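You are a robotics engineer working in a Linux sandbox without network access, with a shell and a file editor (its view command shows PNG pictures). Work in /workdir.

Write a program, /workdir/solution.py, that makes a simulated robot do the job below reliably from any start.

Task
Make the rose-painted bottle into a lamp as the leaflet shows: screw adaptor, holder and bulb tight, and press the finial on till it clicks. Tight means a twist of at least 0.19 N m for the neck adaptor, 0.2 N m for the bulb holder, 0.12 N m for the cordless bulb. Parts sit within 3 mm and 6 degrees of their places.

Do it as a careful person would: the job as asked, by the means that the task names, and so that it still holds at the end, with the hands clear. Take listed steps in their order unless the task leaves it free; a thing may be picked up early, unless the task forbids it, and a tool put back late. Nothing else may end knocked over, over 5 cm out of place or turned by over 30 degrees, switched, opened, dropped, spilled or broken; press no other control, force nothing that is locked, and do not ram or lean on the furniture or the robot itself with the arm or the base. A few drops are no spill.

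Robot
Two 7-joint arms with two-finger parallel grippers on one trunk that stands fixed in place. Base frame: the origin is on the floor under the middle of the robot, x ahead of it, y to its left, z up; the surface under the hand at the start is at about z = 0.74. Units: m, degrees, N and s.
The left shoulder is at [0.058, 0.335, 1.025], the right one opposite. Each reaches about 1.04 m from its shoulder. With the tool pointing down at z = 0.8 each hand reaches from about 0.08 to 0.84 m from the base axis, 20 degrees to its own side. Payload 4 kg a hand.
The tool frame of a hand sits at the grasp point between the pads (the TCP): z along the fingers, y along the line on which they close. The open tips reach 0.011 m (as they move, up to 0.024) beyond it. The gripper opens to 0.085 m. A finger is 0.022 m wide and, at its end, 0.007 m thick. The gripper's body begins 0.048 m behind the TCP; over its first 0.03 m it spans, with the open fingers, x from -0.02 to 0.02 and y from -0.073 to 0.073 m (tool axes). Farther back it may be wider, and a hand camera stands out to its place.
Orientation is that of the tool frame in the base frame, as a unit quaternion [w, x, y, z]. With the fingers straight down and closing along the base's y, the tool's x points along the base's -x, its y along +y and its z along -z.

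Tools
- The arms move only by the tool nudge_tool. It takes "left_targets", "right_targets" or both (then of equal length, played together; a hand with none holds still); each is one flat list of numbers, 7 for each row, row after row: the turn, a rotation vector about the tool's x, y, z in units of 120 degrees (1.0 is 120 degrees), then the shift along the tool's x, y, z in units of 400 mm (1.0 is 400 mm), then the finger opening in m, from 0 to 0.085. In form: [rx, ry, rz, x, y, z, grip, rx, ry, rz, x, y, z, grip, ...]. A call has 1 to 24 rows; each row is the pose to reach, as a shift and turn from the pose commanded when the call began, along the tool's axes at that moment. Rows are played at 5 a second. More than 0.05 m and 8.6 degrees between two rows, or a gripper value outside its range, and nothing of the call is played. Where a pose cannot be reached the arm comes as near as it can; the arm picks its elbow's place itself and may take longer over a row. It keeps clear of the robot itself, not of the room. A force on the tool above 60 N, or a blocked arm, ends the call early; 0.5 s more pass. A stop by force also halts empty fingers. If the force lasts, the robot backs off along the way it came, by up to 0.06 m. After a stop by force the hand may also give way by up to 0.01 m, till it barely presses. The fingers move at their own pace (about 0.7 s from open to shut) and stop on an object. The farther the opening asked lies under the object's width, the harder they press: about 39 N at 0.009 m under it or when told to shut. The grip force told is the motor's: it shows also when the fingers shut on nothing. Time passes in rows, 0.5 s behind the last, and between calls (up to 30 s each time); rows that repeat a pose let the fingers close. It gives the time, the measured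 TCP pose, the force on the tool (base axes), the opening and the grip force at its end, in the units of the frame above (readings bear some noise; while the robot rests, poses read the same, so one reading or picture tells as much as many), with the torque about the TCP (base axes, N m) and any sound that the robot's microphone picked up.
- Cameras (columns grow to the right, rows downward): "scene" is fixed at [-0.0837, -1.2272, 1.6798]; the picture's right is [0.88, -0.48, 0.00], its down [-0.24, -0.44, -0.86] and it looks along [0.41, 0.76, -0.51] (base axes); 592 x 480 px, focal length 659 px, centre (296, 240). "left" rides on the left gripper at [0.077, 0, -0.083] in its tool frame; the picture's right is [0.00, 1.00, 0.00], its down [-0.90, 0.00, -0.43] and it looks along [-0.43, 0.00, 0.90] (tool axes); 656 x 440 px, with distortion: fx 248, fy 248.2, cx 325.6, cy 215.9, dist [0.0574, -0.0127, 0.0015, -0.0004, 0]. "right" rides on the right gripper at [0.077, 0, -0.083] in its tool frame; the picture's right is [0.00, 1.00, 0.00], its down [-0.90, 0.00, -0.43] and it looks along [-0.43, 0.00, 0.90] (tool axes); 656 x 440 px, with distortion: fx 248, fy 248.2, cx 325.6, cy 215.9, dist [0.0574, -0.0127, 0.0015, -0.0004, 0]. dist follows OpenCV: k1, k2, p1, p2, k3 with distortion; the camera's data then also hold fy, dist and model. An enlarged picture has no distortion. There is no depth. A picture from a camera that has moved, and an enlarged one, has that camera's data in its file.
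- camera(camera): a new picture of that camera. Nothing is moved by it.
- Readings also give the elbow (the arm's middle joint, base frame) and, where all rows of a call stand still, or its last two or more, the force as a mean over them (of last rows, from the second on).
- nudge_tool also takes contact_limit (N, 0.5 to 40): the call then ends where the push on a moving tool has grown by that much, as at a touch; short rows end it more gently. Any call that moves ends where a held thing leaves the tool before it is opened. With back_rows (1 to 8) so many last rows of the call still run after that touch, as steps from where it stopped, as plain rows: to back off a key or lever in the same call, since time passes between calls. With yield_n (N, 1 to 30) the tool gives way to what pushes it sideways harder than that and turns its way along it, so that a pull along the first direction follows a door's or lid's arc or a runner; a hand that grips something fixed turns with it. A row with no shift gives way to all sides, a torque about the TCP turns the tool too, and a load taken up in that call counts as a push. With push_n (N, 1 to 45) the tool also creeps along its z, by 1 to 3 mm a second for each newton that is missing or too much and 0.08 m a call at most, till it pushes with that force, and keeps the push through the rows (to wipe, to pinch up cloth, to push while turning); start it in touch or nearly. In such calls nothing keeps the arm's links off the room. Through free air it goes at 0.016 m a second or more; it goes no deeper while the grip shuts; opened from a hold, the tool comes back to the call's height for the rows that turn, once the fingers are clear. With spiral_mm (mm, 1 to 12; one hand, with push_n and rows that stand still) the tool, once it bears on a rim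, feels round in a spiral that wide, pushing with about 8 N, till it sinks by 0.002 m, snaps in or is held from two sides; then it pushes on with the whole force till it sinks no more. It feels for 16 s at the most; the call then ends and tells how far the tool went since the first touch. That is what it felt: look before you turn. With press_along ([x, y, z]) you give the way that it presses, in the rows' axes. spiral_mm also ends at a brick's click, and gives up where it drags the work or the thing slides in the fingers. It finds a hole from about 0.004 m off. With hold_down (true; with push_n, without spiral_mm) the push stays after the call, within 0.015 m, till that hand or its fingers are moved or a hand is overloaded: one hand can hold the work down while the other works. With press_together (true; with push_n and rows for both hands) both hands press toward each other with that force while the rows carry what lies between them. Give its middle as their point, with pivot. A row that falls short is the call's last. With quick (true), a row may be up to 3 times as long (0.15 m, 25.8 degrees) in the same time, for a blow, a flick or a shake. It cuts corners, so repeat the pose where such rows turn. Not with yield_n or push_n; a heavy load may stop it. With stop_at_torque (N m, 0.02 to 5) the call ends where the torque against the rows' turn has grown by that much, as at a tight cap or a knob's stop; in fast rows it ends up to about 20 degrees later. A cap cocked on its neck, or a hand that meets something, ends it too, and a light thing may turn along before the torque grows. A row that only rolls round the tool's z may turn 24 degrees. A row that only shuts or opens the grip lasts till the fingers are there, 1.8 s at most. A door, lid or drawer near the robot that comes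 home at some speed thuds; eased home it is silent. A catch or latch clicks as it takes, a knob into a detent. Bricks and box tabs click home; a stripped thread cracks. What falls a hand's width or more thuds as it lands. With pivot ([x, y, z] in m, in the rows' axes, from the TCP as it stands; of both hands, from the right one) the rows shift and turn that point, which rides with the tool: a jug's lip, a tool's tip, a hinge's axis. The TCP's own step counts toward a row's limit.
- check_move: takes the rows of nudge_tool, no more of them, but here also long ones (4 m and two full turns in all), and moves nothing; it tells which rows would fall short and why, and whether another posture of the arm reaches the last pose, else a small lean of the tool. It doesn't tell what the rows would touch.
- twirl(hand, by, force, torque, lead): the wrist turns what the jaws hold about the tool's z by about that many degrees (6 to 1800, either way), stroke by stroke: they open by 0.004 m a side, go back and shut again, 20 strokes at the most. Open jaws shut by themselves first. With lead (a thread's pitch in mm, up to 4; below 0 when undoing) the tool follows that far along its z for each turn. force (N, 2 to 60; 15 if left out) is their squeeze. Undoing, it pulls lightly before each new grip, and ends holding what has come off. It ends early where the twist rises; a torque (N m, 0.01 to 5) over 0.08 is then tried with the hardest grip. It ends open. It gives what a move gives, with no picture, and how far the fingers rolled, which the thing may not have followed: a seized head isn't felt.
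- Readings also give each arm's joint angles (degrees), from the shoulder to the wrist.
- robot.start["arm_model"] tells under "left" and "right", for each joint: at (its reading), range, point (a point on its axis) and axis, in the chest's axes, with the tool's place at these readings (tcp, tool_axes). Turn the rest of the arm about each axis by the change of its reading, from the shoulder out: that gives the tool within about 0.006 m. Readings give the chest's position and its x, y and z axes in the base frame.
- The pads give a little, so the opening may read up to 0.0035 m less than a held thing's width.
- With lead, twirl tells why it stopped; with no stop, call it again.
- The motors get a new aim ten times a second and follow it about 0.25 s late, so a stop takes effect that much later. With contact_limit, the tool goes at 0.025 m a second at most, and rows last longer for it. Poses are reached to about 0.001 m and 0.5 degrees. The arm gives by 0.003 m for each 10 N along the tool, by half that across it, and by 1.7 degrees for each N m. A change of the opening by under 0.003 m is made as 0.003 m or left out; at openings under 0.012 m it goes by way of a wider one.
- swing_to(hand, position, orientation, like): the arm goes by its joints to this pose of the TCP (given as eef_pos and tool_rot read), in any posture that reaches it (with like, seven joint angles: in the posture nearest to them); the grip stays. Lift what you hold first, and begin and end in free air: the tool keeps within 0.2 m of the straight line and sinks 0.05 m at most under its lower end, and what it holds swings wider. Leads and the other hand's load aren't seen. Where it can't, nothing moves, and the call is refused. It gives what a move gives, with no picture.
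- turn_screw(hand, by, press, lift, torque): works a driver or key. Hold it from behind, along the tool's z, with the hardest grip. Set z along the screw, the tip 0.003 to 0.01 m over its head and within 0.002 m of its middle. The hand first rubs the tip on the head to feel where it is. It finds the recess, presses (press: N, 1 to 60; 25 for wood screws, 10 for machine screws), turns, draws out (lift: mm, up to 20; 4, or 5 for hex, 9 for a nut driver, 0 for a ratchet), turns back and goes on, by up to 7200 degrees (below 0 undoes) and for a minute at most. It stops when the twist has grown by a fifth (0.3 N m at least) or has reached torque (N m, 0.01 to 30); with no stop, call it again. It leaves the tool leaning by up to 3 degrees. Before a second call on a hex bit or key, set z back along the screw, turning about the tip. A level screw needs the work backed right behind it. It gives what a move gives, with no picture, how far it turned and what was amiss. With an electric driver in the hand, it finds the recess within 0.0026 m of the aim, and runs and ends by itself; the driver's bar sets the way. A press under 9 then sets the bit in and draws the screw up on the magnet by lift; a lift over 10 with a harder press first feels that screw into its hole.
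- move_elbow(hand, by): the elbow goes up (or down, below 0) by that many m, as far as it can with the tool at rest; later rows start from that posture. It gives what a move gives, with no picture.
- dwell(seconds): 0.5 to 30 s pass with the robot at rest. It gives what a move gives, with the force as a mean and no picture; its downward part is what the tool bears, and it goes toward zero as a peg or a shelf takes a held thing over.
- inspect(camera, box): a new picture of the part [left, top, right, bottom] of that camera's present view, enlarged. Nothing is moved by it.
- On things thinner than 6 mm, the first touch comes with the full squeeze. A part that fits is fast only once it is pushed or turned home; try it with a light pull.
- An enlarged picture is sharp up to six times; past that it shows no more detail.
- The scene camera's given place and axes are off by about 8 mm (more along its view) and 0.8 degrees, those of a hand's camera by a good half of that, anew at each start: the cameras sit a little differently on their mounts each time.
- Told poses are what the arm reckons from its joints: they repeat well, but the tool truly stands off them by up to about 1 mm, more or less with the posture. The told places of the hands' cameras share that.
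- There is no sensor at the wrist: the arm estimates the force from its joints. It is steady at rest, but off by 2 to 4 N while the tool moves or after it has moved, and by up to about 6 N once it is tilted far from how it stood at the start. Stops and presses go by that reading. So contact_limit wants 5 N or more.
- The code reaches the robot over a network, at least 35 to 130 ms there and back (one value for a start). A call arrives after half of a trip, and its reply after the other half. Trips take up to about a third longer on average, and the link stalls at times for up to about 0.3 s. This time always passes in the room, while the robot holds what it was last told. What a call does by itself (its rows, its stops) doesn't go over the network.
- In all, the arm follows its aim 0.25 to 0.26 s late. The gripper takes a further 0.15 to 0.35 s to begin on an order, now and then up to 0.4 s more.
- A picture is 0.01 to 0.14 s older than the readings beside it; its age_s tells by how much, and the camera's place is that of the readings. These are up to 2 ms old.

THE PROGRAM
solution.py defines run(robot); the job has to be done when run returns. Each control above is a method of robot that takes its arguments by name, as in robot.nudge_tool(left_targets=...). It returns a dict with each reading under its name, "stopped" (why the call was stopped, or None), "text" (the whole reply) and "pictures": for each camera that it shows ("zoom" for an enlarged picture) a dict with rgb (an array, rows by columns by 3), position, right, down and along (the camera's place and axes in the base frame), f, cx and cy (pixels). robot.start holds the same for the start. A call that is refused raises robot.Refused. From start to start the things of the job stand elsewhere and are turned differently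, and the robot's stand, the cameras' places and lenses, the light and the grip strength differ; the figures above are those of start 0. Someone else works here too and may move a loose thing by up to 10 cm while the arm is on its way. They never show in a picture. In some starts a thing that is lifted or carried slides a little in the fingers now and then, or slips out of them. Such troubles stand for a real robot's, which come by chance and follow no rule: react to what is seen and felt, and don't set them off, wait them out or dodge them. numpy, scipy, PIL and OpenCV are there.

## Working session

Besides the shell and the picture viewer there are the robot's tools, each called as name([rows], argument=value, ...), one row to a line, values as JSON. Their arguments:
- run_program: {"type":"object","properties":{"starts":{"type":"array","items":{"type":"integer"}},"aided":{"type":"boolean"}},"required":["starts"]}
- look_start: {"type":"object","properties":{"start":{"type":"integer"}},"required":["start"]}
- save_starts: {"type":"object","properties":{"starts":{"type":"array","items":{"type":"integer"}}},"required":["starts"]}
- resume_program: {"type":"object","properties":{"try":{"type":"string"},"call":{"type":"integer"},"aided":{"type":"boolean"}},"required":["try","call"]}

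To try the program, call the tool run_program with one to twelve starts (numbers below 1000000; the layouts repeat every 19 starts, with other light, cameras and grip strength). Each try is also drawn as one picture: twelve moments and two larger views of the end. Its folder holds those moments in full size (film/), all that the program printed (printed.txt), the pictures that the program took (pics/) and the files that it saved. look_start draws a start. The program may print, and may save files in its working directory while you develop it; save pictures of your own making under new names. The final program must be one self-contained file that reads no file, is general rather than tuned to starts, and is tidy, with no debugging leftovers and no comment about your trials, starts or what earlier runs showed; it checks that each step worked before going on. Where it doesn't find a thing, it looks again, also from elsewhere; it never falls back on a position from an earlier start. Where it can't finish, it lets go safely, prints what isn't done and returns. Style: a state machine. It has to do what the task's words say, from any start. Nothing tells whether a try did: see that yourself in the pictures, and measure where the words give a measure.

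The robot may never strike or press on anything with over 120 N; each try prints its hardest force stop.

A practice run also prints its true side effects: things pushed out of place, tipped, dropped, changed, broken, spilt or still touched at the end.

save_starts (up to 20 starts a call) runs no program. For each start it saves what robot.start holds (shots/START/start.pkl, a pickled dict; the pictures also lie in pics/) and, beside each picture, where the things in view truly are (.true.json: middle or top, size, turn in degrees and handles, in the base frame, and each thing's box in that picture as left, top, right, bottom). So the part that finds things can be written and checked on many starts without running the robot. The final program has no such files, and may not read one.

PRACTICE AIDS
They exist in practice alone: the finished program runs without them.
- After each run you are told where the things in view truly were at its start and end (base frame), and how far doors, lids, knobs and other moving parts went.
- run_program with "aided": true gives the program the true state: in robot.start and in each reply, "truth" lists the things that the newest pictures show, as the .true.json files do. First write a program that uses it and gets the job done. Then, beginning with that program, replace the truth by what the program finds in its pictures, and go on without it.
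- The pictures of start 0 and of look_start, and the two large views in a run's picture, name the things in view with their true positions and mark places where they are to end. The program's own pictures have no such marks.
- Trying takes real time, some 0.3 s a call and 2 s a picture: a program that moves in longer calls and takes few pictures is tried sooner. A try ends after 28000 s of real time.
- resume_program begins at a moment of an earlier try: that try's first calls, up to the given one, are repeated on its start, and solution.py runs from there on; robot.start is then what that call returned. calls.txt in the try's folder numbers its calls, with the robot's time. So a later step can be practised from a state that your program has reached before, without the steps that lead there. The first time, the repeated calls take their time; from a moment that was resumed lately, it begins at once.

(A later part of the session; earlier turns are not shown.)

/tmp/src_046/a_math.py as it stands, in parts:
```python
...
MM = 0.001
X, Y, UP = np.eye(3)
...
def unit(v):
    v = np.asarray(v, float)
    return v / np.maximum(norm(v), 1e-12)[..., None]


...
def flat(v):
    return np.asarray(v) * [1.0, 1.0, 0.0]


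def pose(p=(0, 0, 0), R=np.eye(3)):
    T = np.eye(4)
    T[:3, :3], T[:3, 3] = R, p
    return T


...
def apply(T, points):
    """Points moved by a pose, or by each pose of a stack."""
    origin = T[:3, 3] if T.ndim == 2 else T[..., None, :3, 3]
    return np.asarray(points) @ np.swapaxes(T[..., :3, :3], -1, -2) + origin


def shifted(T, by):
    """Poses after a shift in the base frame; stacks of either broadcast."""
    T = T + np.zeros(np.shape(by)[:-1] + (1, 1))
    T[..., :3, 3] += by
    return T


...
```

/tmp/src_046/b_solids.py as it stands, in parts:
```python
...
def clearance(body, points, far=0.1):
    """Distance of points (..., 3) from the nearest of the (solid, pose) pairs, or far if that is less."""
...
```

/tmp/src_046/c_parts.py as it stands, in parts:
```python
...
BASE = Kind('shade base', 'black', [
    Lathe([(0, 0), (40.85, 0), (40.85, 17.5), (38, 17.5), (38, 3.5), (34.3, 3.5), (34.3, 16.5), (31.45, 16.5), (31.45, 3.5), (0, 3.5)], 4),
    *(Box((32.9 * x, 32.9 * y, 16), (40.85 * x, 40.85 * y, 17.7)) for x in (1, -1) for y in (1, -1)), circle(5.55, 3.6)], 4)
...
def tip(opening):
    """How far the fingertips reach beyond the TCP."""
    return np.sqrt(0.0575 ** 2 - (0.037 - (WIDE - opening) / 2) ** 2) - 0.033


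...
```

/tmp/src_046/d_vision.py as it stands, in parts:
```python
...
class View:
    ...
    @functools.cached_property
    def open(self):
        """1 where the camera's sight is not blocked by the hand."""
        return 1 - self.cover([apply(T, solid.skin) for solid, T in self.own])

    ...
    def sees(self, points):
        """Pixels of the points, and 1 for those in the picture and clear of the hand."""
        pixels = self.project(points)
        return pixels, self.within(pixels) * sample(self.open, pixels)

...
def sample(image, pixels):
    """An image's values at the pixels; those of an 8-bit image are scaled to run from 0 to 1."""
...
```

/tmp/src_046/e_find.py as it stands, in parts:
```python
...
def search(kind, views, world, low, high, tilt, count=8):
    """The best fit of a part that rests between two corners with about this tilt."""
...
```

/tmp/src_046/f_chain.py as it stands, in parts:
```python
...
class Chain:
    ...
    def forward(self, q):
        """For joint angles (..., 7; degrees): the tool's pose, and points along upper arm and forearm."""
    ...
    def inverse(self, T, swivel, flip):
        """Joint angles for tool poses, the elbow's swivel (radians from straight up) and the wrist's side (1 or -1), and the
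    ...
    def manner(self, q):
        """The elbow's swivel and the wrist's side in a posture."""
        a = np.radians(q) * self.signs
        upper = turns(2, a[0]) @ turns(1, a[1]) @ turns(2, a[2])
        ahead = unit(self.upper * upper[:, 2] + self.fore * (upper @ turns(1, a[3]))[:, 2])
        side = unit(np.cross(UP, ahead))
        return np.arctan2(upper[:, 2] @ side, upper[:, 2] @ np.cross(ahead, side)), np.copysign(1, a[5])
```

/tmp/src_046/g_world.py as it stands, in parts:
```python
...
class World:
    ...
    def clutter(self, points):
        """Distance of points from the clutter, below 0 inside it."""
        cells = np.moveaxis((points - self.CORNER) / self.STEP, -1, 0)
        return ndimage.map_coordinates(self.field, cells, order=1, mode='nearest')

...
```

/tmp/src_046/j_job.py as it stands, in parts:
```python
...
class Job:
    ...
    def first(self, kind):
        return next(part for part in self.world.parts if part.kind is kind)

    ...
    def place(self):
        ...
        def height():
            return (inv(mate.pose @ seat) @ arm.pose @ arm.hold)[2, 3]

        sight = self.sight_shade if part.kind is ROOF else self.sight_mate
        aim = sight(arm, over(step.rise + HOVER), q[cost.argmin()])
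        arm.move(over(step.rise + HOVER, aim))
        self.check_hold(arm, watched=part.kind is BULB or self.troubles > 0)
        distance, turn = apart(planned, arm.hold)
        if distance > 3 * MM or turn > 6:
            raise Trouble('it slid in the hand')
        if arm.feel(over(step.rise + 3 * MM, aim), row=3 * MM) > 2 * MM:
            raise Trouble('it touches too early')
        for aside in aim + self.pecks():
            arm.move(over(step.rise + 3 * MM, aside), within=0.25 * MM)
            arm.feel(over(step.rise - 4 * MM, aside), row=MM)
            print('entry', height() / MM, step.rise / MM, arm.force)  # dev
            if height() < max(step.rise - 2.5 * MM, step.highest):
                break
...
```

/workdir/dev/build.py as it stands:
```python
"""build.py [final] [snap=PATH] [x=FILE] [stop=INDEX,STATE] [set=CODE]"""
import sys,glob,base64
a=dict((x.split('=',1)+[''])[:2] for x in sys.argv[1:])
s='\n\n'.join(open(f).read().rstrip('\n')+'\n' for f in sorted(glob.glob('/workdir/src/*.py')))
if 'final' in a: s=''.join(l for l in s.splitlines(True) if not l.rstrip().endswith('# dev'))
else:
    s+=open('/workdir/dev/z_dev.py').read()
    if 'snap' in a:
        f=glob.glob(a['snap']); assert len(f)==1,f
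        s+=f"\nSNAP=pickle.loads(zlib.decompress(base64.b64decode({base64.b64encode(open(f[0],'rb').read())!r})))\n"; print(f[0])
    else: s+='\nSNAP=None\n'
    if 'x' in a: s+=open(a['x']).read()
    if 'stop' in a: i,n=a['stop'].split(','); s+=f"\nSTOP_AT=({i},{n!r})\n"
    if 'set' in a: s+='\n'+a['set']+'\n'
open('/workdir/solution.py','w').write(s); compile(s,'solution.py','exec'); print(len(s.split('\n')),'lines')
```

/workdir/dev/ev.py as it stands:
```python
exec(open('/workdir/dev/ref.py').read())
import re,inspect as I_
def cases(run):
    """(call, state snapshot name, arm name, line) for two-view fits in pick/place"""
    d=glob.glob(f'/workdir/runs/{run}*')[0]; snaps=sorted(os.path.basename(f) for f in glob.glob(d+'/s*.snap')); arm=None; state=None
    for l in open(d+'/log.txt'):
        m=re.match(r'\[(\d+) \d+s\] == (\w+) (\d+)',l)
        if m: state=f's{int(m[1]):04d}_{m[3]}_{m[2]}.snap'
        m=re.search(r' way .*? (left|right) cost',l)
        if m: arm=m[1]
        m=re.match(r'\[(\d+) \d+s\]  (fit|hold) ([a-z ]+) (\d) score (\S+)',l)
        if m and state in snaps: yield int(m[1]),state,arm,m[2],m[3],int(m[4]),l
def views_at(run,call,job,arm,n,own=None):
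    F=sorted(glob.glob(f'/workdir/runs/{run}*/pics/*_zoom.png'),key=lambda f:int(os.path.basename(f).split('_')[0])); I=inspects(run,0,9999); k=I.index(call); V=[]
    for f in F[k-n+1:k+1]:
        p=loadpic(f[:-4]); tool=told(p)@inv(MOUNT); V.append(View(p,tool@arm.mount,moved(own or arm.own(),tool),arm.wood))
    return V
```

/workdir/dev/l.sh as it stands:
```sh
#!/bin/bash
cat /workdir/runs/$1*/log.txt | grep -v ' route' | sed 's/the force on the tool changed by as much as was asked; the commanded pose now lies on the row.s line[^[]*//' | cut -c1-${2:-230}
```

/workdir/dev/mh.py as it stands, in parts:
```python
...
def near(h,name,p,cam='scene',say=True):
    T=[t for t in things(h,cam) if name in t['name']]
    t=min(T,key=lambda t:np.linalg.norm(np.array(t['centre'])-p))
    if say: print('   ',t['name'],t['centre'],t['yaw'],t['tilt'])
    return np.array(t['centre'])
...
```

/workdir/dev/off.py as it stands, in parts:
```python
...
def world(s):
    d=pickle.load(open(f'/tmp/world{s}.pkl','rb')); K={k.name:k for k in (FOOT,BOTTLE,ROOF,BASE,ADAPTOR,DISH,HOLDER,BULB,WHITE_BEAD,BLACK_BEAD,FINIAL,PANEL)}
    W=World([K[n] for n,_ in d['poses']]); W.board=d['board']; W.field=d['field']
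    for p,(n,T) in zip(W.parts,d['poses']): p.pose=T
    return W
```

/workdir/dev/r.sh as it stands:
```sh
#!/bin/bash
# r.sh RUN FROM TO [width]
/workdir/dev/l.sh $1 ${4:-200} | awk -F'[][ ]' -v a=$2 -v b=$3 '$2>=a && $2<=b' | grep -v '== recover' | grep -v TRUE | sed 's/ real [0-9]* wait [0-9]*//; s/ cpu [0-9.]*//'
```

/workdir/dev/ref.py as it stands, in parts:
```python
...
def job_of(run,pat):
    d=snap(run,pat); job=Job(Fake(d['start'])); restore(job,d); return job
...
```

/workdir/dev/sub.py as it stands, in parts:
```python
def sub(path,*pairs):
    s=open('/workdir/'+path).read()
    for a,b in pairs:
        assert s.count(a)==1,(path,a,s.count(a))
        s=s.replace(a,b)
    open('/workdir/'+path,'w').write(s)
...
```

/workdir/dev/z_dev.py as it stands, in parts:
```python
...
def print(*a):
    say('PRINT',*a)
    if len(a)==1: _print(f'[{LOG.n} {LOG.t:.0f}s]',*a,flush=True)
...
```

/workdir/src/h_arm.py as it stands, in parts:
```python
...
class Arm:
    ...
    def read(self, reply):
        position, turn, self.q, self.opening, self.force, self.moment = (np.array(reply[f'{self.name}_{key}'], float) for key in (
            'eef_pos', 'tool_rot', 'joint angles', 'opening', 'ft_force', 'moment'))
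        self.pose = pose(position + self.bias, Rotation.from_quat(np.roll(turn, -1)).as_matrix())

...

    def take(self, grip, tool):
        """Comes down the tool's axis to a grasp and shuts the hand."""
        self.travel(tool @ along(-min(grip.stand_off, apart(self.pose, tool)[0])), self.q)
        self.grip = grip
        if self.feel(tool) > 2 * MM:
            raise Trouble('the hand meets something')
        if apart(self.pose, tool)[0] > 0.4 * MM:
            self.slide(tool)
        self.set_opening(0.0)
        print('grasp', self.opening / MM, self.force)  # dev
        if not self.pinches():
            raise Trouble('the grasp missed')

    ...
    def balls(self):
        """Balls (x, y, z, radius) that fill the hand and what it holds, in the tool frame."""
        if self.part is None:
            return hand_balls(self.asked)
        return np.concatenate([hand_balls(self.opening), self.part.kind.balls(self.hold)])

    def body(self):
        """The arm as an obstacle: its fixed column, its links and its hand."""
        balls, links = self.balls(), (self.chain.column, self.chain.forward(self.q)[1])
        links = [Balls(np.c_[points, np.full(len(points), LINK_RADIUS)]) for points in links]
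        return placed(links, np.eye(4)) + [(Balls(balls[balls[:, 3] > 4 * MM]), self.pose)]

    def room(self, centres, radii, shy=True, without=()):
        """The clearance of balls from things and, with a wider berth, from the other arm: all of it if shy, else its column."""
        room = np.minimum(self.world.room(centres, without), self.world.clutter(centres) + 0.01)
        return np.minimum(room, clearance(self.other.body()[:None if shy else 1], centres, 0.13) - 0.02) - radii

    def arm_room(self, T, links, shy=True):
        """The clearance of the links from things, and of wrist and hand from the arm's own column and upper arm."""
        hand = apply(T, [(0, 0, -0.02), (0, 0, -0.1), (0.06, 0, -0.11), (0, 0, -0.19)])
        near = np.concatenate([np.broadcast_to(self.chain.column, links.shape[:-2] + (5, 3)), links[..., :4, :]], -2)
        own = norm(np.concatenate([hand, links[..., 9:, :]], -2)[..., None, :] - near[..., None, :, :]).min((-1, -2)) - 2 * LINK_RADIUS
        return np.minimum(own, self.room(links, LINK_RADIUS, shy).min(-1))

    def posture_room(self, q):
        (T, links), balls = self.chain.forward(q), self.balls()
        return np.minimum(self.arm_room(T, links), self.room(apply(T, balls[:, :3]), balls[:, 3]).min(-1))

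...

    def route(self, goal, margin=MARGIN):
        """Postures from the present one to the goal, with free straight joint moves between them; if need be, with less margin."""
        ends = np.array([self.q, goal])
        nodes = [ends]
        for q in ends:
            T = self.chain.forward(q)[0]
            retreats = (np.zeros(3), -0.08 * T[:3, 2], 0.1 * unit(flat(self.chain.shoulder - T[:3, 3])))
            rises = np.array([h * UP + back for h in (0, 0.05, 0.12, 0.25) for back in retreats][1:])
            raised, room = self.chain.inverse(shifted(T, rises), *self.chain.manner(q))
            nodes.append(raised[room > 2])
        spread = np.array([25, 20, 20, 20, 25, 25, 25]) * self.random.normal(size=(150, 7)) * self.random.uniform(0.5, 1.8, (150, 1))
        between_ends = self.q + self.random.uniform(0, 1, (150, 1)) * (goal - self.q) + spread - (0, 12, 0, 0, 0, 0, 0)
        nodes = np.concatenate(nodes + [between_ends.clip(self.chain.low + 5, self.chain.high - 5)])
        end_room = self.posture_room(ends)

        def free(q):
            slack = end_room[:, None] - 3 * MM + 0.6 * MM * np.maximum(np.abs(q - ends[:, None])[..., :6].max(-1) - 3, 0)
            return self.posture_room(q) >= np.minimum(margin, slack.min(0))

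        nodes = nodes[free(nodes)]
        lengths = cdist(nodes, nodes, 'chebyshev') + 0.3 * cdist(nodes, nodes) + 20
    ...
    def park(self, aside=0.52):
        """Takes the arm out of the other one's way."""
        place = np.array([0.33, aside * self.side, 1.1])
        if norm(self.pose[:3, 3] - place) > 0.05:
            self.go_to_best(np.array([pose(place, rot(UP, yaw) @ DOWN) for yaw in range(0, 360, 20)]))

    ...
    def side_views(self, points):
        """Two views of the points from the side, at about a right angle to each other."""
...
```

```bash
cd /workdir; python - <<'E'
import re,glob
for f in sorted(glob.glob('runs/04[0467]_*/log.txt')+glob.glob('runs/03[89]_*/log.txt')):
    L=open(f).read().split('\n')
    for i,l in enumerate(L):
        m=re.search(r'hold (.*?) (\d) score (\S+) \d+ moved \[(.*?)\]',l)
        if m and '== place' in L[i+1] and abs(float(m[4].split()[2]))>2.5: print(f,l[:120])
E
grep -c LOWMARGIN runs/04[467]*/log.txt | grep -v ':0'; grep -h -B3 'LOWMARGIN.* 5.0' runs/04[467]*/log.txt | cut -c1-120 | grep '==\|LOW'; ls runs/047_start123/s046* runs/047_start129/s076*; cat > /tmp/w.py <<'E'
exec(open('/workdir/dev/ev.py').read())
job=job_of('047_start123','s0466_8_pick.snap'); a=job.arms[0]
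print('q',a.q,'pose',a.pose[:3,3],a.pose[:3,2],'other',a.other.pose[:3,3],a.other.q, a.asked)
def route(goal,margin=0.025):
    print('goal',goal.round(),'rooms',a.posture_room(np.array([a.q,goal]))*1e3)
    for s in np.linspace(0,1,11):
        q=a.q+s*(goal-a.q); T,links=a.chain.forward(q); b=a.balls(); c=apply(T,b[:,:3])
        print(round(s,1),T[:3,3].round(2),'arm',(a.arm_room(T,links)*1e3).round(),'world',((a.world.room(c)-b[:,3]).min()*1e3).round(),'clut',((a.world.clutter(c)+.01-b[:,3]).min()*1e3).round(),'other',((clearance(a.other.body(),c,.13)-.02-b[:,3]).min()*1e3).round())
    raise SystemExit
a.route=route; a.park()
E
python /tmp/w.py
```

```text
runs/039_start11/log.txt [433 794s]  hold bulb 1 score 0.85 133 moved [4.36 0.1  2.83] turned [-0.35 28.8  -0.35] o 34.6 middle [-4.45  0.13 20.2
runs/044_start20/log.txt [629 1377s]  hold panel 1 score 0.92 73 moved [-0.88  0.18  6.54] turned [0.25 1.09 0.03] o 2.8 middle [-0.88  0.18 53.9
runs/044_start23/log.txt [315 536s]  hold shade base 1 score 0.67 52 moved [-1.71  0.13  7.85] turned [-0.84  0.09  0.34] o 9.5 middle [ -1.71 -3
runs/044_start25/log.txt [282 547s]  hold black bead 1 score 0.77 128 moved [-0.9   0.1   3.22] turned [0.12 0.11 0.2 ] o 26.9 middle [-0.9   0.1
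runs/046_start106/log.txt [297 510s]  hold black bead 1 score 0.8 134 moved [-2.59 -0.02  3.42] turned [ 0.34 -1.97 -0.88] o 27.1 middle [-6.59 -0
runs/046_start107/log.txt [46 85s]  hold bottle 1 score 0.83 84 moved [-0.03  0.17  7.39] turned [-0.03  0.24  0.09] o 25.7 middle [-0.03  0.17 80
runs/046_start109/log.txt [774 1361s]  hold finial 1 score 0.89 118 moved [2.5  0.   3.86] turned [-0.16  1.98 -0.19] o 19.7 middle [-0.78  0.   2
runs/047_start115/log.txt [608 1188s]  hold panel 1 score 0.94 109 moved [ 0.06 -0.08  3.02] turned [0.05 0.04 0.05] o 2.8 middle [ 0.06 -0.08 50.
runs/047_start123/log.txt [346 596s]  hold shade base 1 score 0.78 51 moved [-0.71  0.11  3.08] turned [-0.68  0.32 -0.14] o 9.7 middle [ -0.71 -3
runs/044_start29/log.txt:4
runs/046_start104/log.txt:5
runs/047_start123/log.txt:6
[466 928s] == recover 8 bulb real 2046 wait 1944 VmHWM:331 VmRSS:237
[466 928s] == pick 8 bulb real 2046 wait 1944 VmHWM:331 VmRSS:237
[466 928s]  LOWMARGIN right 5.0
runs/047_start123/s0461_7_check.snap
runs/047_start123/s0463_8_pick.snap
runs/047_start123/s0466_8_pick.snap
runs/047_start123/s0466_8_recover.snap
runs/047_start129/s0766_14_check.snap
runs/047_start129/s0768_14_centre.snap
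q [ -5.   91.8 -17.   36.9 115.9 -95.9 -52.9] pose [ 0.6472 -0.0335  0.8258] [-0.2607  0.9654 -0.0011] other [0.3306 0.5201 1.1   ] [-101.1   24.1  -94.    92.7 -156.1  -89.   -93.7] 0.048
goal [-100.   26.  -95.   93.   26.   90.  -36.] rooms [12.3513 45.    ]
0.0 [ 0.65 -0.03  0.83] arm 12.0 world 16.0 clut 41.0 other 58.0
0.1 [ 0.79 -0.11  0.91] arm -67.0 world 48.0 clut -62.0 other 58.0
0.2 [ 0.9  -0.24  1.  ] arm -31.0 world 48.0 clut -77.0 other 58.0
0.3 [ 0.95 -0.4   1.07] arm 13.0 world 48.0 clut 6.0 other 58.0
0.4 [ 0.94 -0.53  1.11] arm 45.0 world 48.0 clut 71.0 other 58.0
0.5 [ 0.88 -0.63  1.14] arm 45.0 world 48.0 clut 102.0 other 58.0
0.6 [ 0.8  -0.68  1.14] arm 45.0 world 48.0 clut 120.0 other 58.0
0.7 [ 0.7  -0.68  1.13] arm 45.0 world 48.0 clut 109.0 other 58.0
0.8 [ 0.59 -0.65  1.12] arm 45.0 world 48.0 clut 95.0 other 58.0
0.9 [ 0.46 -0.59  1.1 ] arm 45.0 world 48.0 clut 86.0 other 58.0
1.0 [ 0.33 -0.52  1.1 ] arm 45.0 world 48.0 clut 143.0 other 58.0
```

```bash
cd /workdir; grep -h -B4 'LOWMARGIN.* 20.0' runs/046_start104/log.txt runs/044_start29/log.txt | cut -c1-110 | grep -v ' fit \|hold'; cat > /tmp/w.py <<'E'
exec(open('/workdir/dev/ev.py').read())
job=job_of('047_start123','s0466_8_pick.snap'); a=job.arms[0]
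print(a.chain.low,a.chain.high)
def show(a,qa,qb,n=6):
    out=[]
    for s in np.linspace(0,1,n):
        q=qa+s*(qb-qa); out.append(round(float(a.posture_room(q[None])[0]*1e3)))
    return out
def raised(a,q):
    T=a.chain.forward(q)[0]
    retreats = (np.zeros(3), -0.08 * T[:3, 2], 0.1 * unit(flat(a.chain.shoulder - T[:3, 3])))
    rises = np.array([h * UP + back for h in (0, 0.05, 0.12, 0.25) for back in retreats][1:])
    R,room=a.chain.inverse(shifted(T, rises), *a.chain.manner(q))
    for r,rq,ro in zip(rises,R,room): print(r.round(2),rq.round(),round(ro),show(a,q,rq))
raised(a,a.q)
job=job_of('047_start129','s0768_14_centre.snap'); a=job.arm
print(a.name,a.q,a.pose[:3,3]); raised(a,a.q)
def route(goal,margin=0.025):
    print('goal',goal.round(),a.chain.forward(goal)[0][:3,3],show(a,a.q,goal,11)); raised(a,goal); raise SystemExit
for call in range(1):
    base,roof=job.first(BASE),job.mate; pts=np.concatenate([apply(p.pose,p.kind.skin) for p in (base,roof)])
    n=[0]
    def travel(T,q):
        n[0]+=1; print('travel',n,T[:3,3].round(2),q.round(),show(a,a.q,q,11))
        if n[0]==2: raised(a,q)
        a.q,a.pose=q,T
    a.travel=travel; a.look=lambda p:type('V',(),dict(camera=a.pose@a.mount))
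    a.side_views(pts)
E
python /tmp/w.py
```

```text
[472 768s]  LOWMARGIN right 10.0
[472 768s]  route right 4 cpu 2.14
[472 768s]  LOWMARGIN right 15.0
[472 768s]  route right 4 cpu 4.97
[472 768s]  LOWMARGIN right 20.0
--
[551 1052s]  route right 3 cpu 0.18
[555 1063s]  route left 3 cpu 0.08
[560 1079s]  LOWMARGIN right 15.0
[560 1079s]  route right 4 cpu 2.76
[560 1079s]  LOWMARGIN right 20.0
--
[687 1365s] == place 11 panel real 2841 wait 2586
[694 1372s]  LOWMARGIN left 15.0
[694 1372s]  route left 5 cpu 2.26
[694 1372s]  LOWMARGIN left 20.0
--
[715 1411s] == pick 12 panel real 2923 wait 2660
[715 1411s]  way panel right cost 0.16 lean 0.0 tilt 0.0 q [-12.  37. -32.  92.  23.  58.  63.] cpu 0.29
[715 1411s]  LOWMARGIN left 15.0
[715 1411s]  route left 4 cpu 0.85
[715 1411s]  LOWMARGIN left 20.0
[-175. -126. -175.    2. -175. -117. -175.] [175. 126. 175. 145. 175. 117. 175.]
[ 0.02 -0.08  0.  ] [  -9.   97.  -17.   22.  118. -105.  -61.] 12 [12, -3, -18, -33, -57, -69]
[-0.09 -0.04  0.  ] [-13.  82. -17.  67. 120. -90. -35.] 27 [12, 3, -7, -16, -19, -41]
[0.   0.   0.05] [ -6.  85. -17.  43. 115. -95. -54.] 22 [12, 13, 14, 14, 14, 13]
[ 0.02 -0.08  0.05] [ -11.   90.  -17.   30.  118. -104.  -60.] 13 [12, -2, -13, -27, -47, -65]
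[-0.09 -0.04  0.05] [-14.  76. -18.  71. 120. -90. -37.] 27 [12, 3, -4, -8, -13, -14]
[0.   0.   0.12] [ -6.  78. -18.  47. 114. -95. -57.] 22 [12, 14, 13, 13, 13, 7]
[ 0.02 -0.08  0.12] [ -11.   82.  -18.   36.  117. -103.  -63.] 14 [12, 0, -14, -28, -49, -66]
[-0.09 -0.04  0.12] [-14.  68. -19.  75. 118. -91. -41.] 26 [12, 4, -5, -7, -14, -7]
[0.   0.   0.25] [ -7.  66. -19.  48. 112. -96. -67.] 21 [12, 13, 12, -3, 27, 45]
[ 0.02 -0.08  0.25] [ -12.   71.  -19.   38.  113. -104.  -73.] 13 [12, 0, -15, -29, -18, 32]
[-0.09 -0.04  0.25] [-16.  56. -22.  75. 115. -94. -53.] 23 [12, 2, -9, -10, -2, 41]
left [ -5.8   8.9 -67.4  82.8   8.3  93.6  87.5] [0.2661 0.0674 1.1536]
[-0.    0.    0.08] [  8.   9. -54.  66.   8. 109.  88.] 8 [24, 40, 45, 45, 45, 45]
[-0.06  0.08  0.  ] [ -90.   12. -148.   96.    7.   94.   90.] 23 [24, 23, 33, 45, 45, 40]
[0.   0.   0.05] [  1.   9. -61.  73.   8. 103.  88.] 14 [24, 34, 44, 45, 45, 45]
[-0.    0.    0.13] [ 23.  11. -40.  53.   8. 119.  89.] -2 [24, 45, 45, 45, 45, 45]
[-0.06  0.08  0.05] [ -89.   11. -147.   86.    6.  103.   91.] 14 [24, 33, 45, 45, 45, 40]
[0.   0.   0.12] [ 20.  10. -43.  55.   8. 117.  89.] 0 [24, 45, 45, 45, 45, 45]
[-0.   0.   0.2] [ 44.  18. -20.  24.  10. 139.  92.] -22 [24, 45, 45, 45, 45, 45]
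[-0.06  0.08  0.12] [ -78.    8. -137.   69.    6.  116.   92.] 1 [24, 45, 45, 45, 45, 40]
[0.   0.   0.25] [ 52.  26. -13.   0.  13. 154.  97.] -1 [24, 45, 45, 45, 45, 45]
[-0.    0.    0.33] [ 52.  24. -13.   0.  13. 156.  97.] -1 [24, 45, 45, 45, 45, 45]
[-0.06  0.08  0.25] [ 43.  12. -21.  18.   9. 151.  92.] -34 [24, 45, 45, 45, 45, 40]
travel [1] [0.32 0.22 1.04] [-47.  35. -35. 111. -34.  88. 109.] [24, 5, 20, 12, 10, 20, 30, 40, 45, 45, 45]
travel [2] [0.21 0.17 1.12] [ 162.   43. -163.  136.  138.  -82.   44.] [45, 5, -47, -51, -151, -96, -52, -94, -90, -33, 32]
[-0.04  0.05  0.05] [ 150.   40. -152.  125.  145. -104.   53.] 13 [32, 27, 24, 21, 14, 7]
[-0.07  0.07  0.  ] [ 149.   40. -140.  131.  156. -104.   66.] 13 [32, 15, -1, -16, -28, -36]
[0.   0.   0.05] [ 162.   43. -165.  127.  137.  -88.   37.] 10 [32, 37, 43, 45, 45, 45]
[-0.04  0.05  0.1 ] [ 148.   39. -155.  116.  142. -111.   48.] 6 [32, 35, 30, 20, 12, 4]
[-0.07  0.07  0.05] [ 145.   39. -145.  123.  151. -112.   61.] 5 [32, 22, 14, 8, -5, -14]
[0.   0.   0.12] [ 160.   40. -167.  114.  135.  -96.   30.] 8 [32, 45, 45, 45, 45, 45]
[-0.04  0.05  0.17] [ 148.   35. -157.  102.  136. -118.   39.] -1 [32, 41, 31, 23, 16, 10]
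[-0.07  0.07  0.12] [ 143.   37. -149.  110.  145. -122.   54.] -5 [32, 33, 23, 11, 1, -8]
[0.   0.   0.25] [ 161.   32. -168.   87.  130. -109.   14.] 7 [32, 45, 45, 45, 45, 45]
[-0.04  0.05  0.3 ] [ 151.   26. -156.   73.  122. -130.   19.] -13 [32, 45, 45, 44, 45, 45]
[-0.07  0.07  0.25] [ 144.   29. -151.   83.  129. -135.   34.] -18 [32, 41, 32, 26, 23, 22]
```

```bash
cd /workdir; ls runs/046_start104/s047* runs/046_start104/s055* runs/046_start104/s056* runs/044_start29/s071*; cat > /tmp/w.py <<'E'
exec(open('/workdir/dev/ev.py').read())
import textwrap
src=textwrap.dedent(re.search(r'    def route\(.*?(?=\n    def pieces)',open('/workdir/src/h_arm.py').read(),re.S)[0]).replace('margin=MARGIN','margin=0.025')
V={'old':src,
 'local':src.replace("        nodes.append(raised[room > 2])\n","        nodes.append(raised[room > 2])\n        nodes.append(nodes[-1][self.random.integers(len(nodes[-1]), size=40)] + 8 * self.random.normal(size=(40, 7)) if len(nodes[-1]) else q[None])\n"),
 'jitter':src.replace("    rises = np.array([h * UP + back for h in (0, 0.05, 0.12, 0.25) for back in retreats][1:])\n","    rises = np.array([h * UP + back for h in (0, 0.05, 0.12, 0.25) for back in retreats][1:])\n        rises = np.concatenate([rises, self.random.uniform((-0.06, -0.06, 0.02), (0.06, 0.06, 0.25), (30, 3))])\n")}
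cases_=[('047_start123','s0466_8_pick.snap',0),('046_start104','s0472_8_pick.snap',0),('046_start104','s0560_9_pick.snap',0),('044_start29','s0715_12_pick.snap',1)]
for run,s,k in cases_[int(sys.argv[1])::2]:
  for name,code in V.items():
    g=dict(globals()); exec(code,g); out=[]
    for seed in range(4):
        try: job=job_of(run,s)
        except IndexError: break
        a=job.arms[k]; a.random=np.random.default_rng(seed); M=[]
        def route(goal,margin=0.025): M.append(margin); return g['route'](a,goal,margin)
        a.route=route; a.swing=lambda *x:None; a.move=lambda *x:None; t=time.time()
        try: a.park(); out.append((round(min(M or [1])*1e3),round(time.time()-t)))
        except Trouble: out.append((0,round(time.time()-t)))
    print(run,s,name,out,flush=True)
E
(python /tmp/w.py 0 > /tmp/p0 2>&1 &  python /tmp/w.py 1 > /tmp/p1 2>&1; wait); cat /tmp/p0 /tmp/p1
```

```text
runs/044_start29/s0713_11_check.snap
runs/044_start29/s0715_12_pick.snap
runs/046_start104/s0551_8_screw.snap
047_start123 s0466_8_pick.snap old [(0, 13), (0, 12), (5, 11), (5, 12)]
047_start123 s0466_8_pick.snap local [(25, 2), (10, 13), (5, 18), (10, 14)]
047_start123 s0466_8_pick.snap jitter [(5, 19), (0, 20), (5, 14), (25, 3)]
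046_start104 s0560_9_pick.snap old []
046_start104 s0560_9_pick.snap local []
046_start104 s0560_9_pick.snap jitter []
046_start104 s0472_8_pick.snap old []
046_start104 s0472_8_pick.snap local []
046_start104 s0472_8_pick.snap jitter []
044_start29 s0715_12_pick.snap old [(20, 1), (25, 0), (15, 2), (15, 2)]
044_start29 s0715_12_pick.snap local [(20, 5), (20, 7), (25, 3), (25, 1)]
044_start29 s0715_12_pick.snap jitter [(20, 2), (25, 2), (15, 3), (10, 4)]ls: cannot access 'runs/046_start104/s047*': No such file or directory
ls: cannot access 'runs/046_start104/s056*': No such file or directory
```

```bash
cd /workdir; python - <<'E'
exec(open('dev/sub.py').read())
sub('src/h_arm.py',("""        ends = np.array([self.q, goal])
        nodes = [ends]
""","""        ends, limits = np.array([self.q, goal]), (self.chain.low + 5, self.chain.high - 5)
        nodes = [ends]
"""),("""            nodes.append(raised[room > 2])
""","""            near = self.random.choice([q, *raised[room > 2]], 40) + 8 * self.random.normal(size=(40, 7))
            nodes += [raised[room > 2], near.clip(*limits)]
"""),("between_ends.clip(self.chain.low + 5, self.chain.high - 5)","between_ends.clip(*limits)"),
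("""    def take(self, grip, tool):""","""    def dangles(self):
        \"\"\"Whether the part has slid so far that it hangs by the fingertips, and would not bear being carried about.\"\"\"
        return apply(self.hold, self.grip.point)[2] > tip(self.opening) - 2 * MM

    def take(self, grip, tool):"""))
sub('src/j_job.py',("        if distance > 3 * MM or turn > 6:\n","        if (distance > 3 * MM or turn > 6) and not arm.dangles():\n"))
E
python dev/build.py snap='runs/047_start115/s0353_6_place*' stop=7,pick
```

```text
runs/047_start115/s0353_6_place.snap
2153 lines
```

resume_program(try="047_start115", call=353)

```text
start 115: the program ran to its end; ended at 609 s after 20 calls; force stops 0; side effects: none; picture: runs/048_start115/film.png
truly, at the start (base frame, m): lamp foot middle [0.436, -0.058, 0.763], turned 81.0 degrees; lamp bottle middle [0.615, 0.251, 0.824], turned -33.0 degrees; brass dish middle [0.591, -0.343, 0.753], turned -116.0 degrees; wooden bead middle [0.356, 0.17, 0.755], turned -144.0 degrees; wooden bead middle [0.539, -0.268, 0.755], turned 15.0 degrees; wooden bead middle [0.319, -0.043, 0.747], turned 47.0 degrees; shade base middle [0.549, 0.138, 0.758], turned 109.0 degrees; shade panel middle [0.431, -0.365, 0.796], turned -90.0 degrees; shade panel middle [0.467, -0.365, 0.796], turned -90.0 degrees; shade panel middle [0.503, -0.365, 0.796], turned -90.0 degrees; shade panel middle [0.539, -0.365, 0.796], turned -90.0 degrees; shade roof middle [0.422, 0.282, 0.769], turned 36.0 degrees; neck adaptor middle [0.352, -0.268, 0.756], turned -101.0 degrees; bulb holder middle [0.587, -0.118, 0.766], turned 81.0 degrees; cordless bulb middle [0.52, -0.501, 0.753], turned 68.0 degrees; finial middle [0.458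, 0.043, 0.759], turned 135.0 degrees
truly, at the end (base frame, m): lamp foot middle [0.436, -0.058, 0.763], turned 81.0 degrees; lamp bottle middle [0.436, -0.057, 0.836], turned -52.0 degrees; brass dish middle [0.435, -0.057, 0.92], turned -24.0 degrees; wooden bead middle [0.435, -0.057, 0.931], turned -142.0 degrees; wooden bead middle [0.436, -0.057, 0.944], turned 23.0 degrees; wooden bead middle [0.436, -0.058, 0.956], turned 65.0 degrees; shade base middle [0.435, -0.058, 0.972], turned 75.0 degrees; shade panel middle [0.431, -0.365, 0.796], turned -90.0 degrees; shade panel middle [0.467, -0.365, 0.796], turned -90.0 degrees; shade panel middle [0.503, -0.365, 0.796], turned -90.0 degrees; shade panel middle [0.539, -0.365, 0.796], turned -90.0 degrees; shade roof middle [0.422, 0.282, 0.769], turned 36.0 degrees; neck adaptor middle [0.436, -0.057, 0.938], turned 119.0 degrees; bulb holder middle [0.587, -0.118, 0.766], turned 81.0 degrees; cordless bulb middle [0.52, -0.501, 0.753], turned 68.0 degrees; finial middle [0.458, 0.043, 0.759], turned 135.0 degrees
[373 609s] END index 7 real 37 wait 35 pics 4
```

```bash
cd /workdir; ls runs | tail -3; dev/r.sh 048_start115 353 375 170 | sed 's/ VmHWM.*//'; grep -n "dangles" src/*.py; ls runs/047_start118/s0697*
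```

```text
047_start128
047_start129
048_start115
[354 587s] == place 6 shade base
[361 595s]  fit neck adaptor 2 score 0.85 134 moved [-0.35  0.04  0.21] tilt 0.06 yaw -14.77 spread 0.43 
[364 598s]  hold shade base 1 score 0.79 54 moved [-0.14 -0.01  8.28] turned [ 0.69 -0.39 -0.22] o 9.5 middle [-0.58 36.07 29.52]
[367 602s] PRINT entry 11.45 15.5 [1.3 0.5 0.2]
[369 605s] PRINT rest -0.85 0.0 [ 0.  -0.2  3.8]
[371 608s] == check 6 shade base
[373 609s]  fit shade base 1 score 0.78 67 moved [-0.21 -0.41 -0.2 ] tilt 0.12 yaw -14.62 spread 0.34 
[373 609s] PRINT check 0.78 [-0.11 -0.44 -0.2 ] 0.12
[373 609s] PRINT END index 7 pics 4
src/h_arm.py:106:    def dangles(self):
src/j_job.py:196:        if (distance > 3 * MM or turn > 6) and not arm.dangles():
runs/047_start118/s0697_13_place.snap
```

```bash
cd /workdir; python dev/build.py snap='runs/047_start118/s0697_13_place*' stop=14,pick
```

```text
runs/047_start118/s0697_13_place.snap
2153 lines
```

resume_program(try="047_start118", call=697)

```text
start 118: the program ran to its end; ended at 1313 s after 24 calls; force stops 0; side effects: none; picture: runs/049_start118/film.png
truly, at the start (base frame, m): lamp foot middle [0.528, 0.041, 0.763], turned -32.0 degrees; lamp bottle middle [0.615, 0.199, 0.824], turned 74.0 degrees; brass dish middle [0.627, -0.279, 0.753], turned -5.0 degrees; wooden bead middle [0.333, 0.247, 0.752], turned -51.0 degrees; wooden bead middle [0.645, -0.012, 0.752], turned 158.0 degrees; wooden bead middle [0.353, 0.304, 0.755], turned 68.0 degrees; shade base middle [0.354, 0.14, 0.758], turned 149.0 degrees; shade panel middle [0.434, -0.265, 0.796], turned -90.0 degrees; shade panel middle [0.47, -0.265, 0.796], turned -90.0 degrees; shade panel middle [0.506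, -0.265, 0.796], turned -90.0 degrees; shade panel middle [0.542, -0.265, 0.796], turned -90.0 degrees; shade roof middle [0.52, 0.35, 0.769], turned -90.0 degrees; neck adaptor middle [0.425, -0.167, 0.762], turned 159.0 degrees; bulb holder middle [0.573, -0.132, 0.766], turned 32.0 degrees; cordless bulb middle [0.356, -0.201, 0.762], turned -71.0 degrees; finial middle [0.383, 0.382, 0.759], turned 64.0 degrees
truly, at the end (base frame, m): lamp foot middle [0.528, 0.04, 0.763], turned -32.0 degrees; lamp bottle middle [0.528, 0.04, 0.836], turned 60.0 degrees; brass dish middle [0.528, 0.04, 0.92], turned -8.0 degrees; wooden bead middle [0.528, 0.04, 0.944], turned 138.0 degrees; wooden bead middle [0.528, 0.04, 0.931], turned 50.0 degrees; shade base middle [0.527, 0.041, 0.972], turned 74.0 degrees; shade panel middle [0.562, 0.03, 1.011], turned -106.0 degrees; shade panel middle [0.537, 0.075, 1.011], turned 164.0 degrees; shade panel middle [0.492, 0.051, 1.011], turned 74.0 degrees; shade panel middle [0.516, 0.005, 1.011], turned 164.0 degrees; shade roof middle [0.528, 0.04, 1.069], turned -106.0 degrees; neck adaptor middle [0.528, 0.04, 0.938], turned -43.0 degrees; finial middle [0.383, 0.382, 0.759], turned 64.0 degrees; tea towel middle [0.416, -0.481, 0.759], its own corners [[0.417, -0.432, 0.741], [0.495, -0.577, 0.742], [0.459, -0.56, 0.772], [0.311, -0.374, 0.741]], 24% lying open; lamp board middle [0.489, 0.045, 0.759], turned -90.0 degrees; lamp leaflet middle [0.794, 0.044, 0.873], turned -91.0 degrees
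[721 1313s] END index 14 real 48 wait 45 pics 4
```

```bash
cd /workdir; dev/r.sh 049_start118 697 790 170 | sed 's/ VmHWM.*//' | grep -v 'fit panel'; cp -r src /tmp/src_049; python dev/build.py final; grep -c "DEV ONLY\|# dev\|truth\|open(" solution.py
```

```text
[698 1286s] == place 13 roof
[705 1294s]  fit bulb 2 score 0.87 296 moved [-0.48 -2.18  1.61] tilt 0.04 yaw -15.83 spread 0.42 
[705 1294s] PRINT shade [-8.99 -3.41  0.  ] [[-0.62  0.09]
[708 1298s]  hold roof 1 score 0.9 85 moved [-2.08 -0.04  8.97] turned [ 1.96  0.24 -3.34] o 20.9 middle [-4.2   0.03 35.37]
[714 1304s] PRINT entry 2.8 7.0 [1.1 0.3 1.4]
[716 1308s] nudge_tool left STOP stopped in row 8 (left hand): [] [0.5267, 0.0458, 1.1037] F [0.9, -0.7, 1.8] M [0.14, 0.24, 0.01] o 0.02
[717 1310s] nudge_tool left STOP stopped in row 5 (left hand): [] [0.5271, 0.0458, 1.1037] F [0.6, -0.9, 1.6] M [0.2, 0.19, 0.03] o 0.02
[717 1310s] PRINT rest 0.14 0.0 [ 0.6 -0.9  1.6]
[719 1312s] == check 13 roof
[721 1313s]  fit roof 1 score 0.91 118 moved [0.23 0.12 0.51] tilt 0.32 yaw -15.96 spread 0.46 
[721 1313s] PRINT check 0.91 [0.3  0.19 0.52] 0.32
[721 1313s] PRINT END index 14 pics 4
2005 lines
1
```

```bash
cd /workdir; grep -n "DEV ONLY\|# dev\|truth\|open(" solution.py; python - <<'E'
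exec(open('dev/sub.py').read())
sub('src/d_vision.py',("def open(self):","def unblocked(self):"),("sample(self.open, pixels)","sample(self.unblocked, pixels)"))
E
grep -n "\.open\b" src/*.py dev/z_dev.py; python dev/build.py final; python - <<'E'
import ast,re,collections
s=open('/workdir/solution.py').read(); t=ast.parse(s)
words=collections.Counter(re.findall(r'[A-Za-z_]\w*',s))
names=set()
for n in ast.walk(t):
    if isinstance(n,(ast.FunctionDef,ast.ClassDef)): names.add(n.name)
    if isinstance(n,ast.Name) and isinstance(n.ctx,ast.Store): names.add(n.id)
    if isinstance(n,ast.Attribute) and isinstance(n.ctx,ast.Store): names.add(n.attr)
    if isinstance(n,ast.alias): names.add(n.asname or n.name)
print('used once:',[n for n in names if words[n]<2])
for f in ast.walk(t):
    if isinstance(f,ast.FunctionDef):
        st={n.id for n in ast.walk(f) if isinstance(n,ast.Name) and isinstance(n.ctx,ast.Store)}|{a.arg for a in f.args.args}
        ld={n.id for n in ast.walk(f) if isinstance(n,ast.Name) and isinstance(n.ctx,ast.Load)}
        if st-ld-{'_','self'}: print(f.name,st-ld-{'_','self'})
E
grep -n "spread\|BEAD = " solution.py | cut -c1-150; grep -n "print(" solution.py | grep -v footprint; awk 'length>140' solution.py | wc -l
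```

```text
452:    def open(self):
2005 lines
used once: ['at_height']
hides {'eye'}
333:BEAD = [(5.5, 0), (8.5, 0), (12.3, 1.5), (14.25, 4), (14.5, 6.5), (14.25, 9), (12.3, 11.5), (8.5, 13), (5.5, 13)]
341:BLACK_BEAD = Kind('black bead', 'black', [Lathe(BEAD)])
342:WHITE_BEAD = Kind('white bead', 'white', [Lathe(BEAD)])
564:    """A fitted pose, the share of the expected outline that was found on edges, and the spread (m) left in the position."""
566:    def __init__(self, T, score=0.0, points=0, spread=1.0):
567:        self.pose, self.score, self.points, self.spread = T, score, points, spread
1194:        spread = np.array([25, 20, 20, 20, 25, 25, 25]) * self.random.normal(size=(150, 7)) * self.random.uniform(0.5, 1.8, (150, 1))
1195:        between_ends = self.q + self.random.uniform(0, 1, (150, 1)) * (goal - self.q) + spread - (0, 12, 0, 0, 0, 0, 0)
1497:                print(f'step {self.index + 1}: {trouble}')
1779:        print('Not done:', ', '.join(step.kind.name for step in STEPS[self.index:]))
0
```

```bash
cd /workdir && grep -n "at_height\|\.ray(\|def ray\|spread" src/*.py dev/z_dev.py && wc -l src/*.py solution.py && ls runs | tail -30
```

```text
src/d_vision.py:63:    def ray(self, pixels):
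src/d_vision.py:67:    def at_height(self, pixels, z):
src/d_vision.py:68:        ray, eye = self.ray(pixels), self.camera[:3, 3]
src/d_vision.py:153:    """A fitted pose, the share of the expected outline that was found on edges, and the spread (m) left in the position."""
src/d_vision.py:155:    def __init__(self, T, score=0.0, points=0, spread=1.0):
src/d_vision.py:156:        self.pose, self.score, self.points, self.spread = T, score, points, spread
src/h_arm.py:230:        spread = np.array([25, 20, 20, 20, 25, 25, 25]) * self.random.normal(size=(150, 7)) * self.random.uniform(0.5, 1.8, (150, 1))
src/h_arm.py:231:        between_ends = self.q + self.random.uniform(0, 1, (150, 1)) * (goal - self.q) + spread - (0, 12, 0, 0, 0, 0, 0)
dev/z_dev.py:55:    say(' fit',part.kind.name,len(views),'score',f.score,f.points,'moved',d,'tilt',angle(f.pose[:3,2],UP),'yaw',bearing(f.pose[:3,0]),'spread',f.spread*1e3,true_of(part.kind,m))
   133 src/a_math.py
   169 src/b_solids.py
   107 src/c_parts.py
   198 src/d_vision.py
   199 src/e_find.py
    70 src/f_chain.py
    81 src/g_world.py
   333 src/h_arm.py
   138 src/i_plan.py
   571 src/j_job.py
  2004 solution.py
  4003 total
044_start27
044_start29
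044_start30
044_start32
044_start34
045_start24
046_start100
046_start101
046_start102
046_start103
046_start104
046_start105
046_start106
046_start107
046_start108
046_start109
047_start110
047_start111
047_start112
047_start113
047_start114
047_start115
047_start116
047_start117
047_start118
047_start123
047_start128
047_start129
048_start115
049_start118
```

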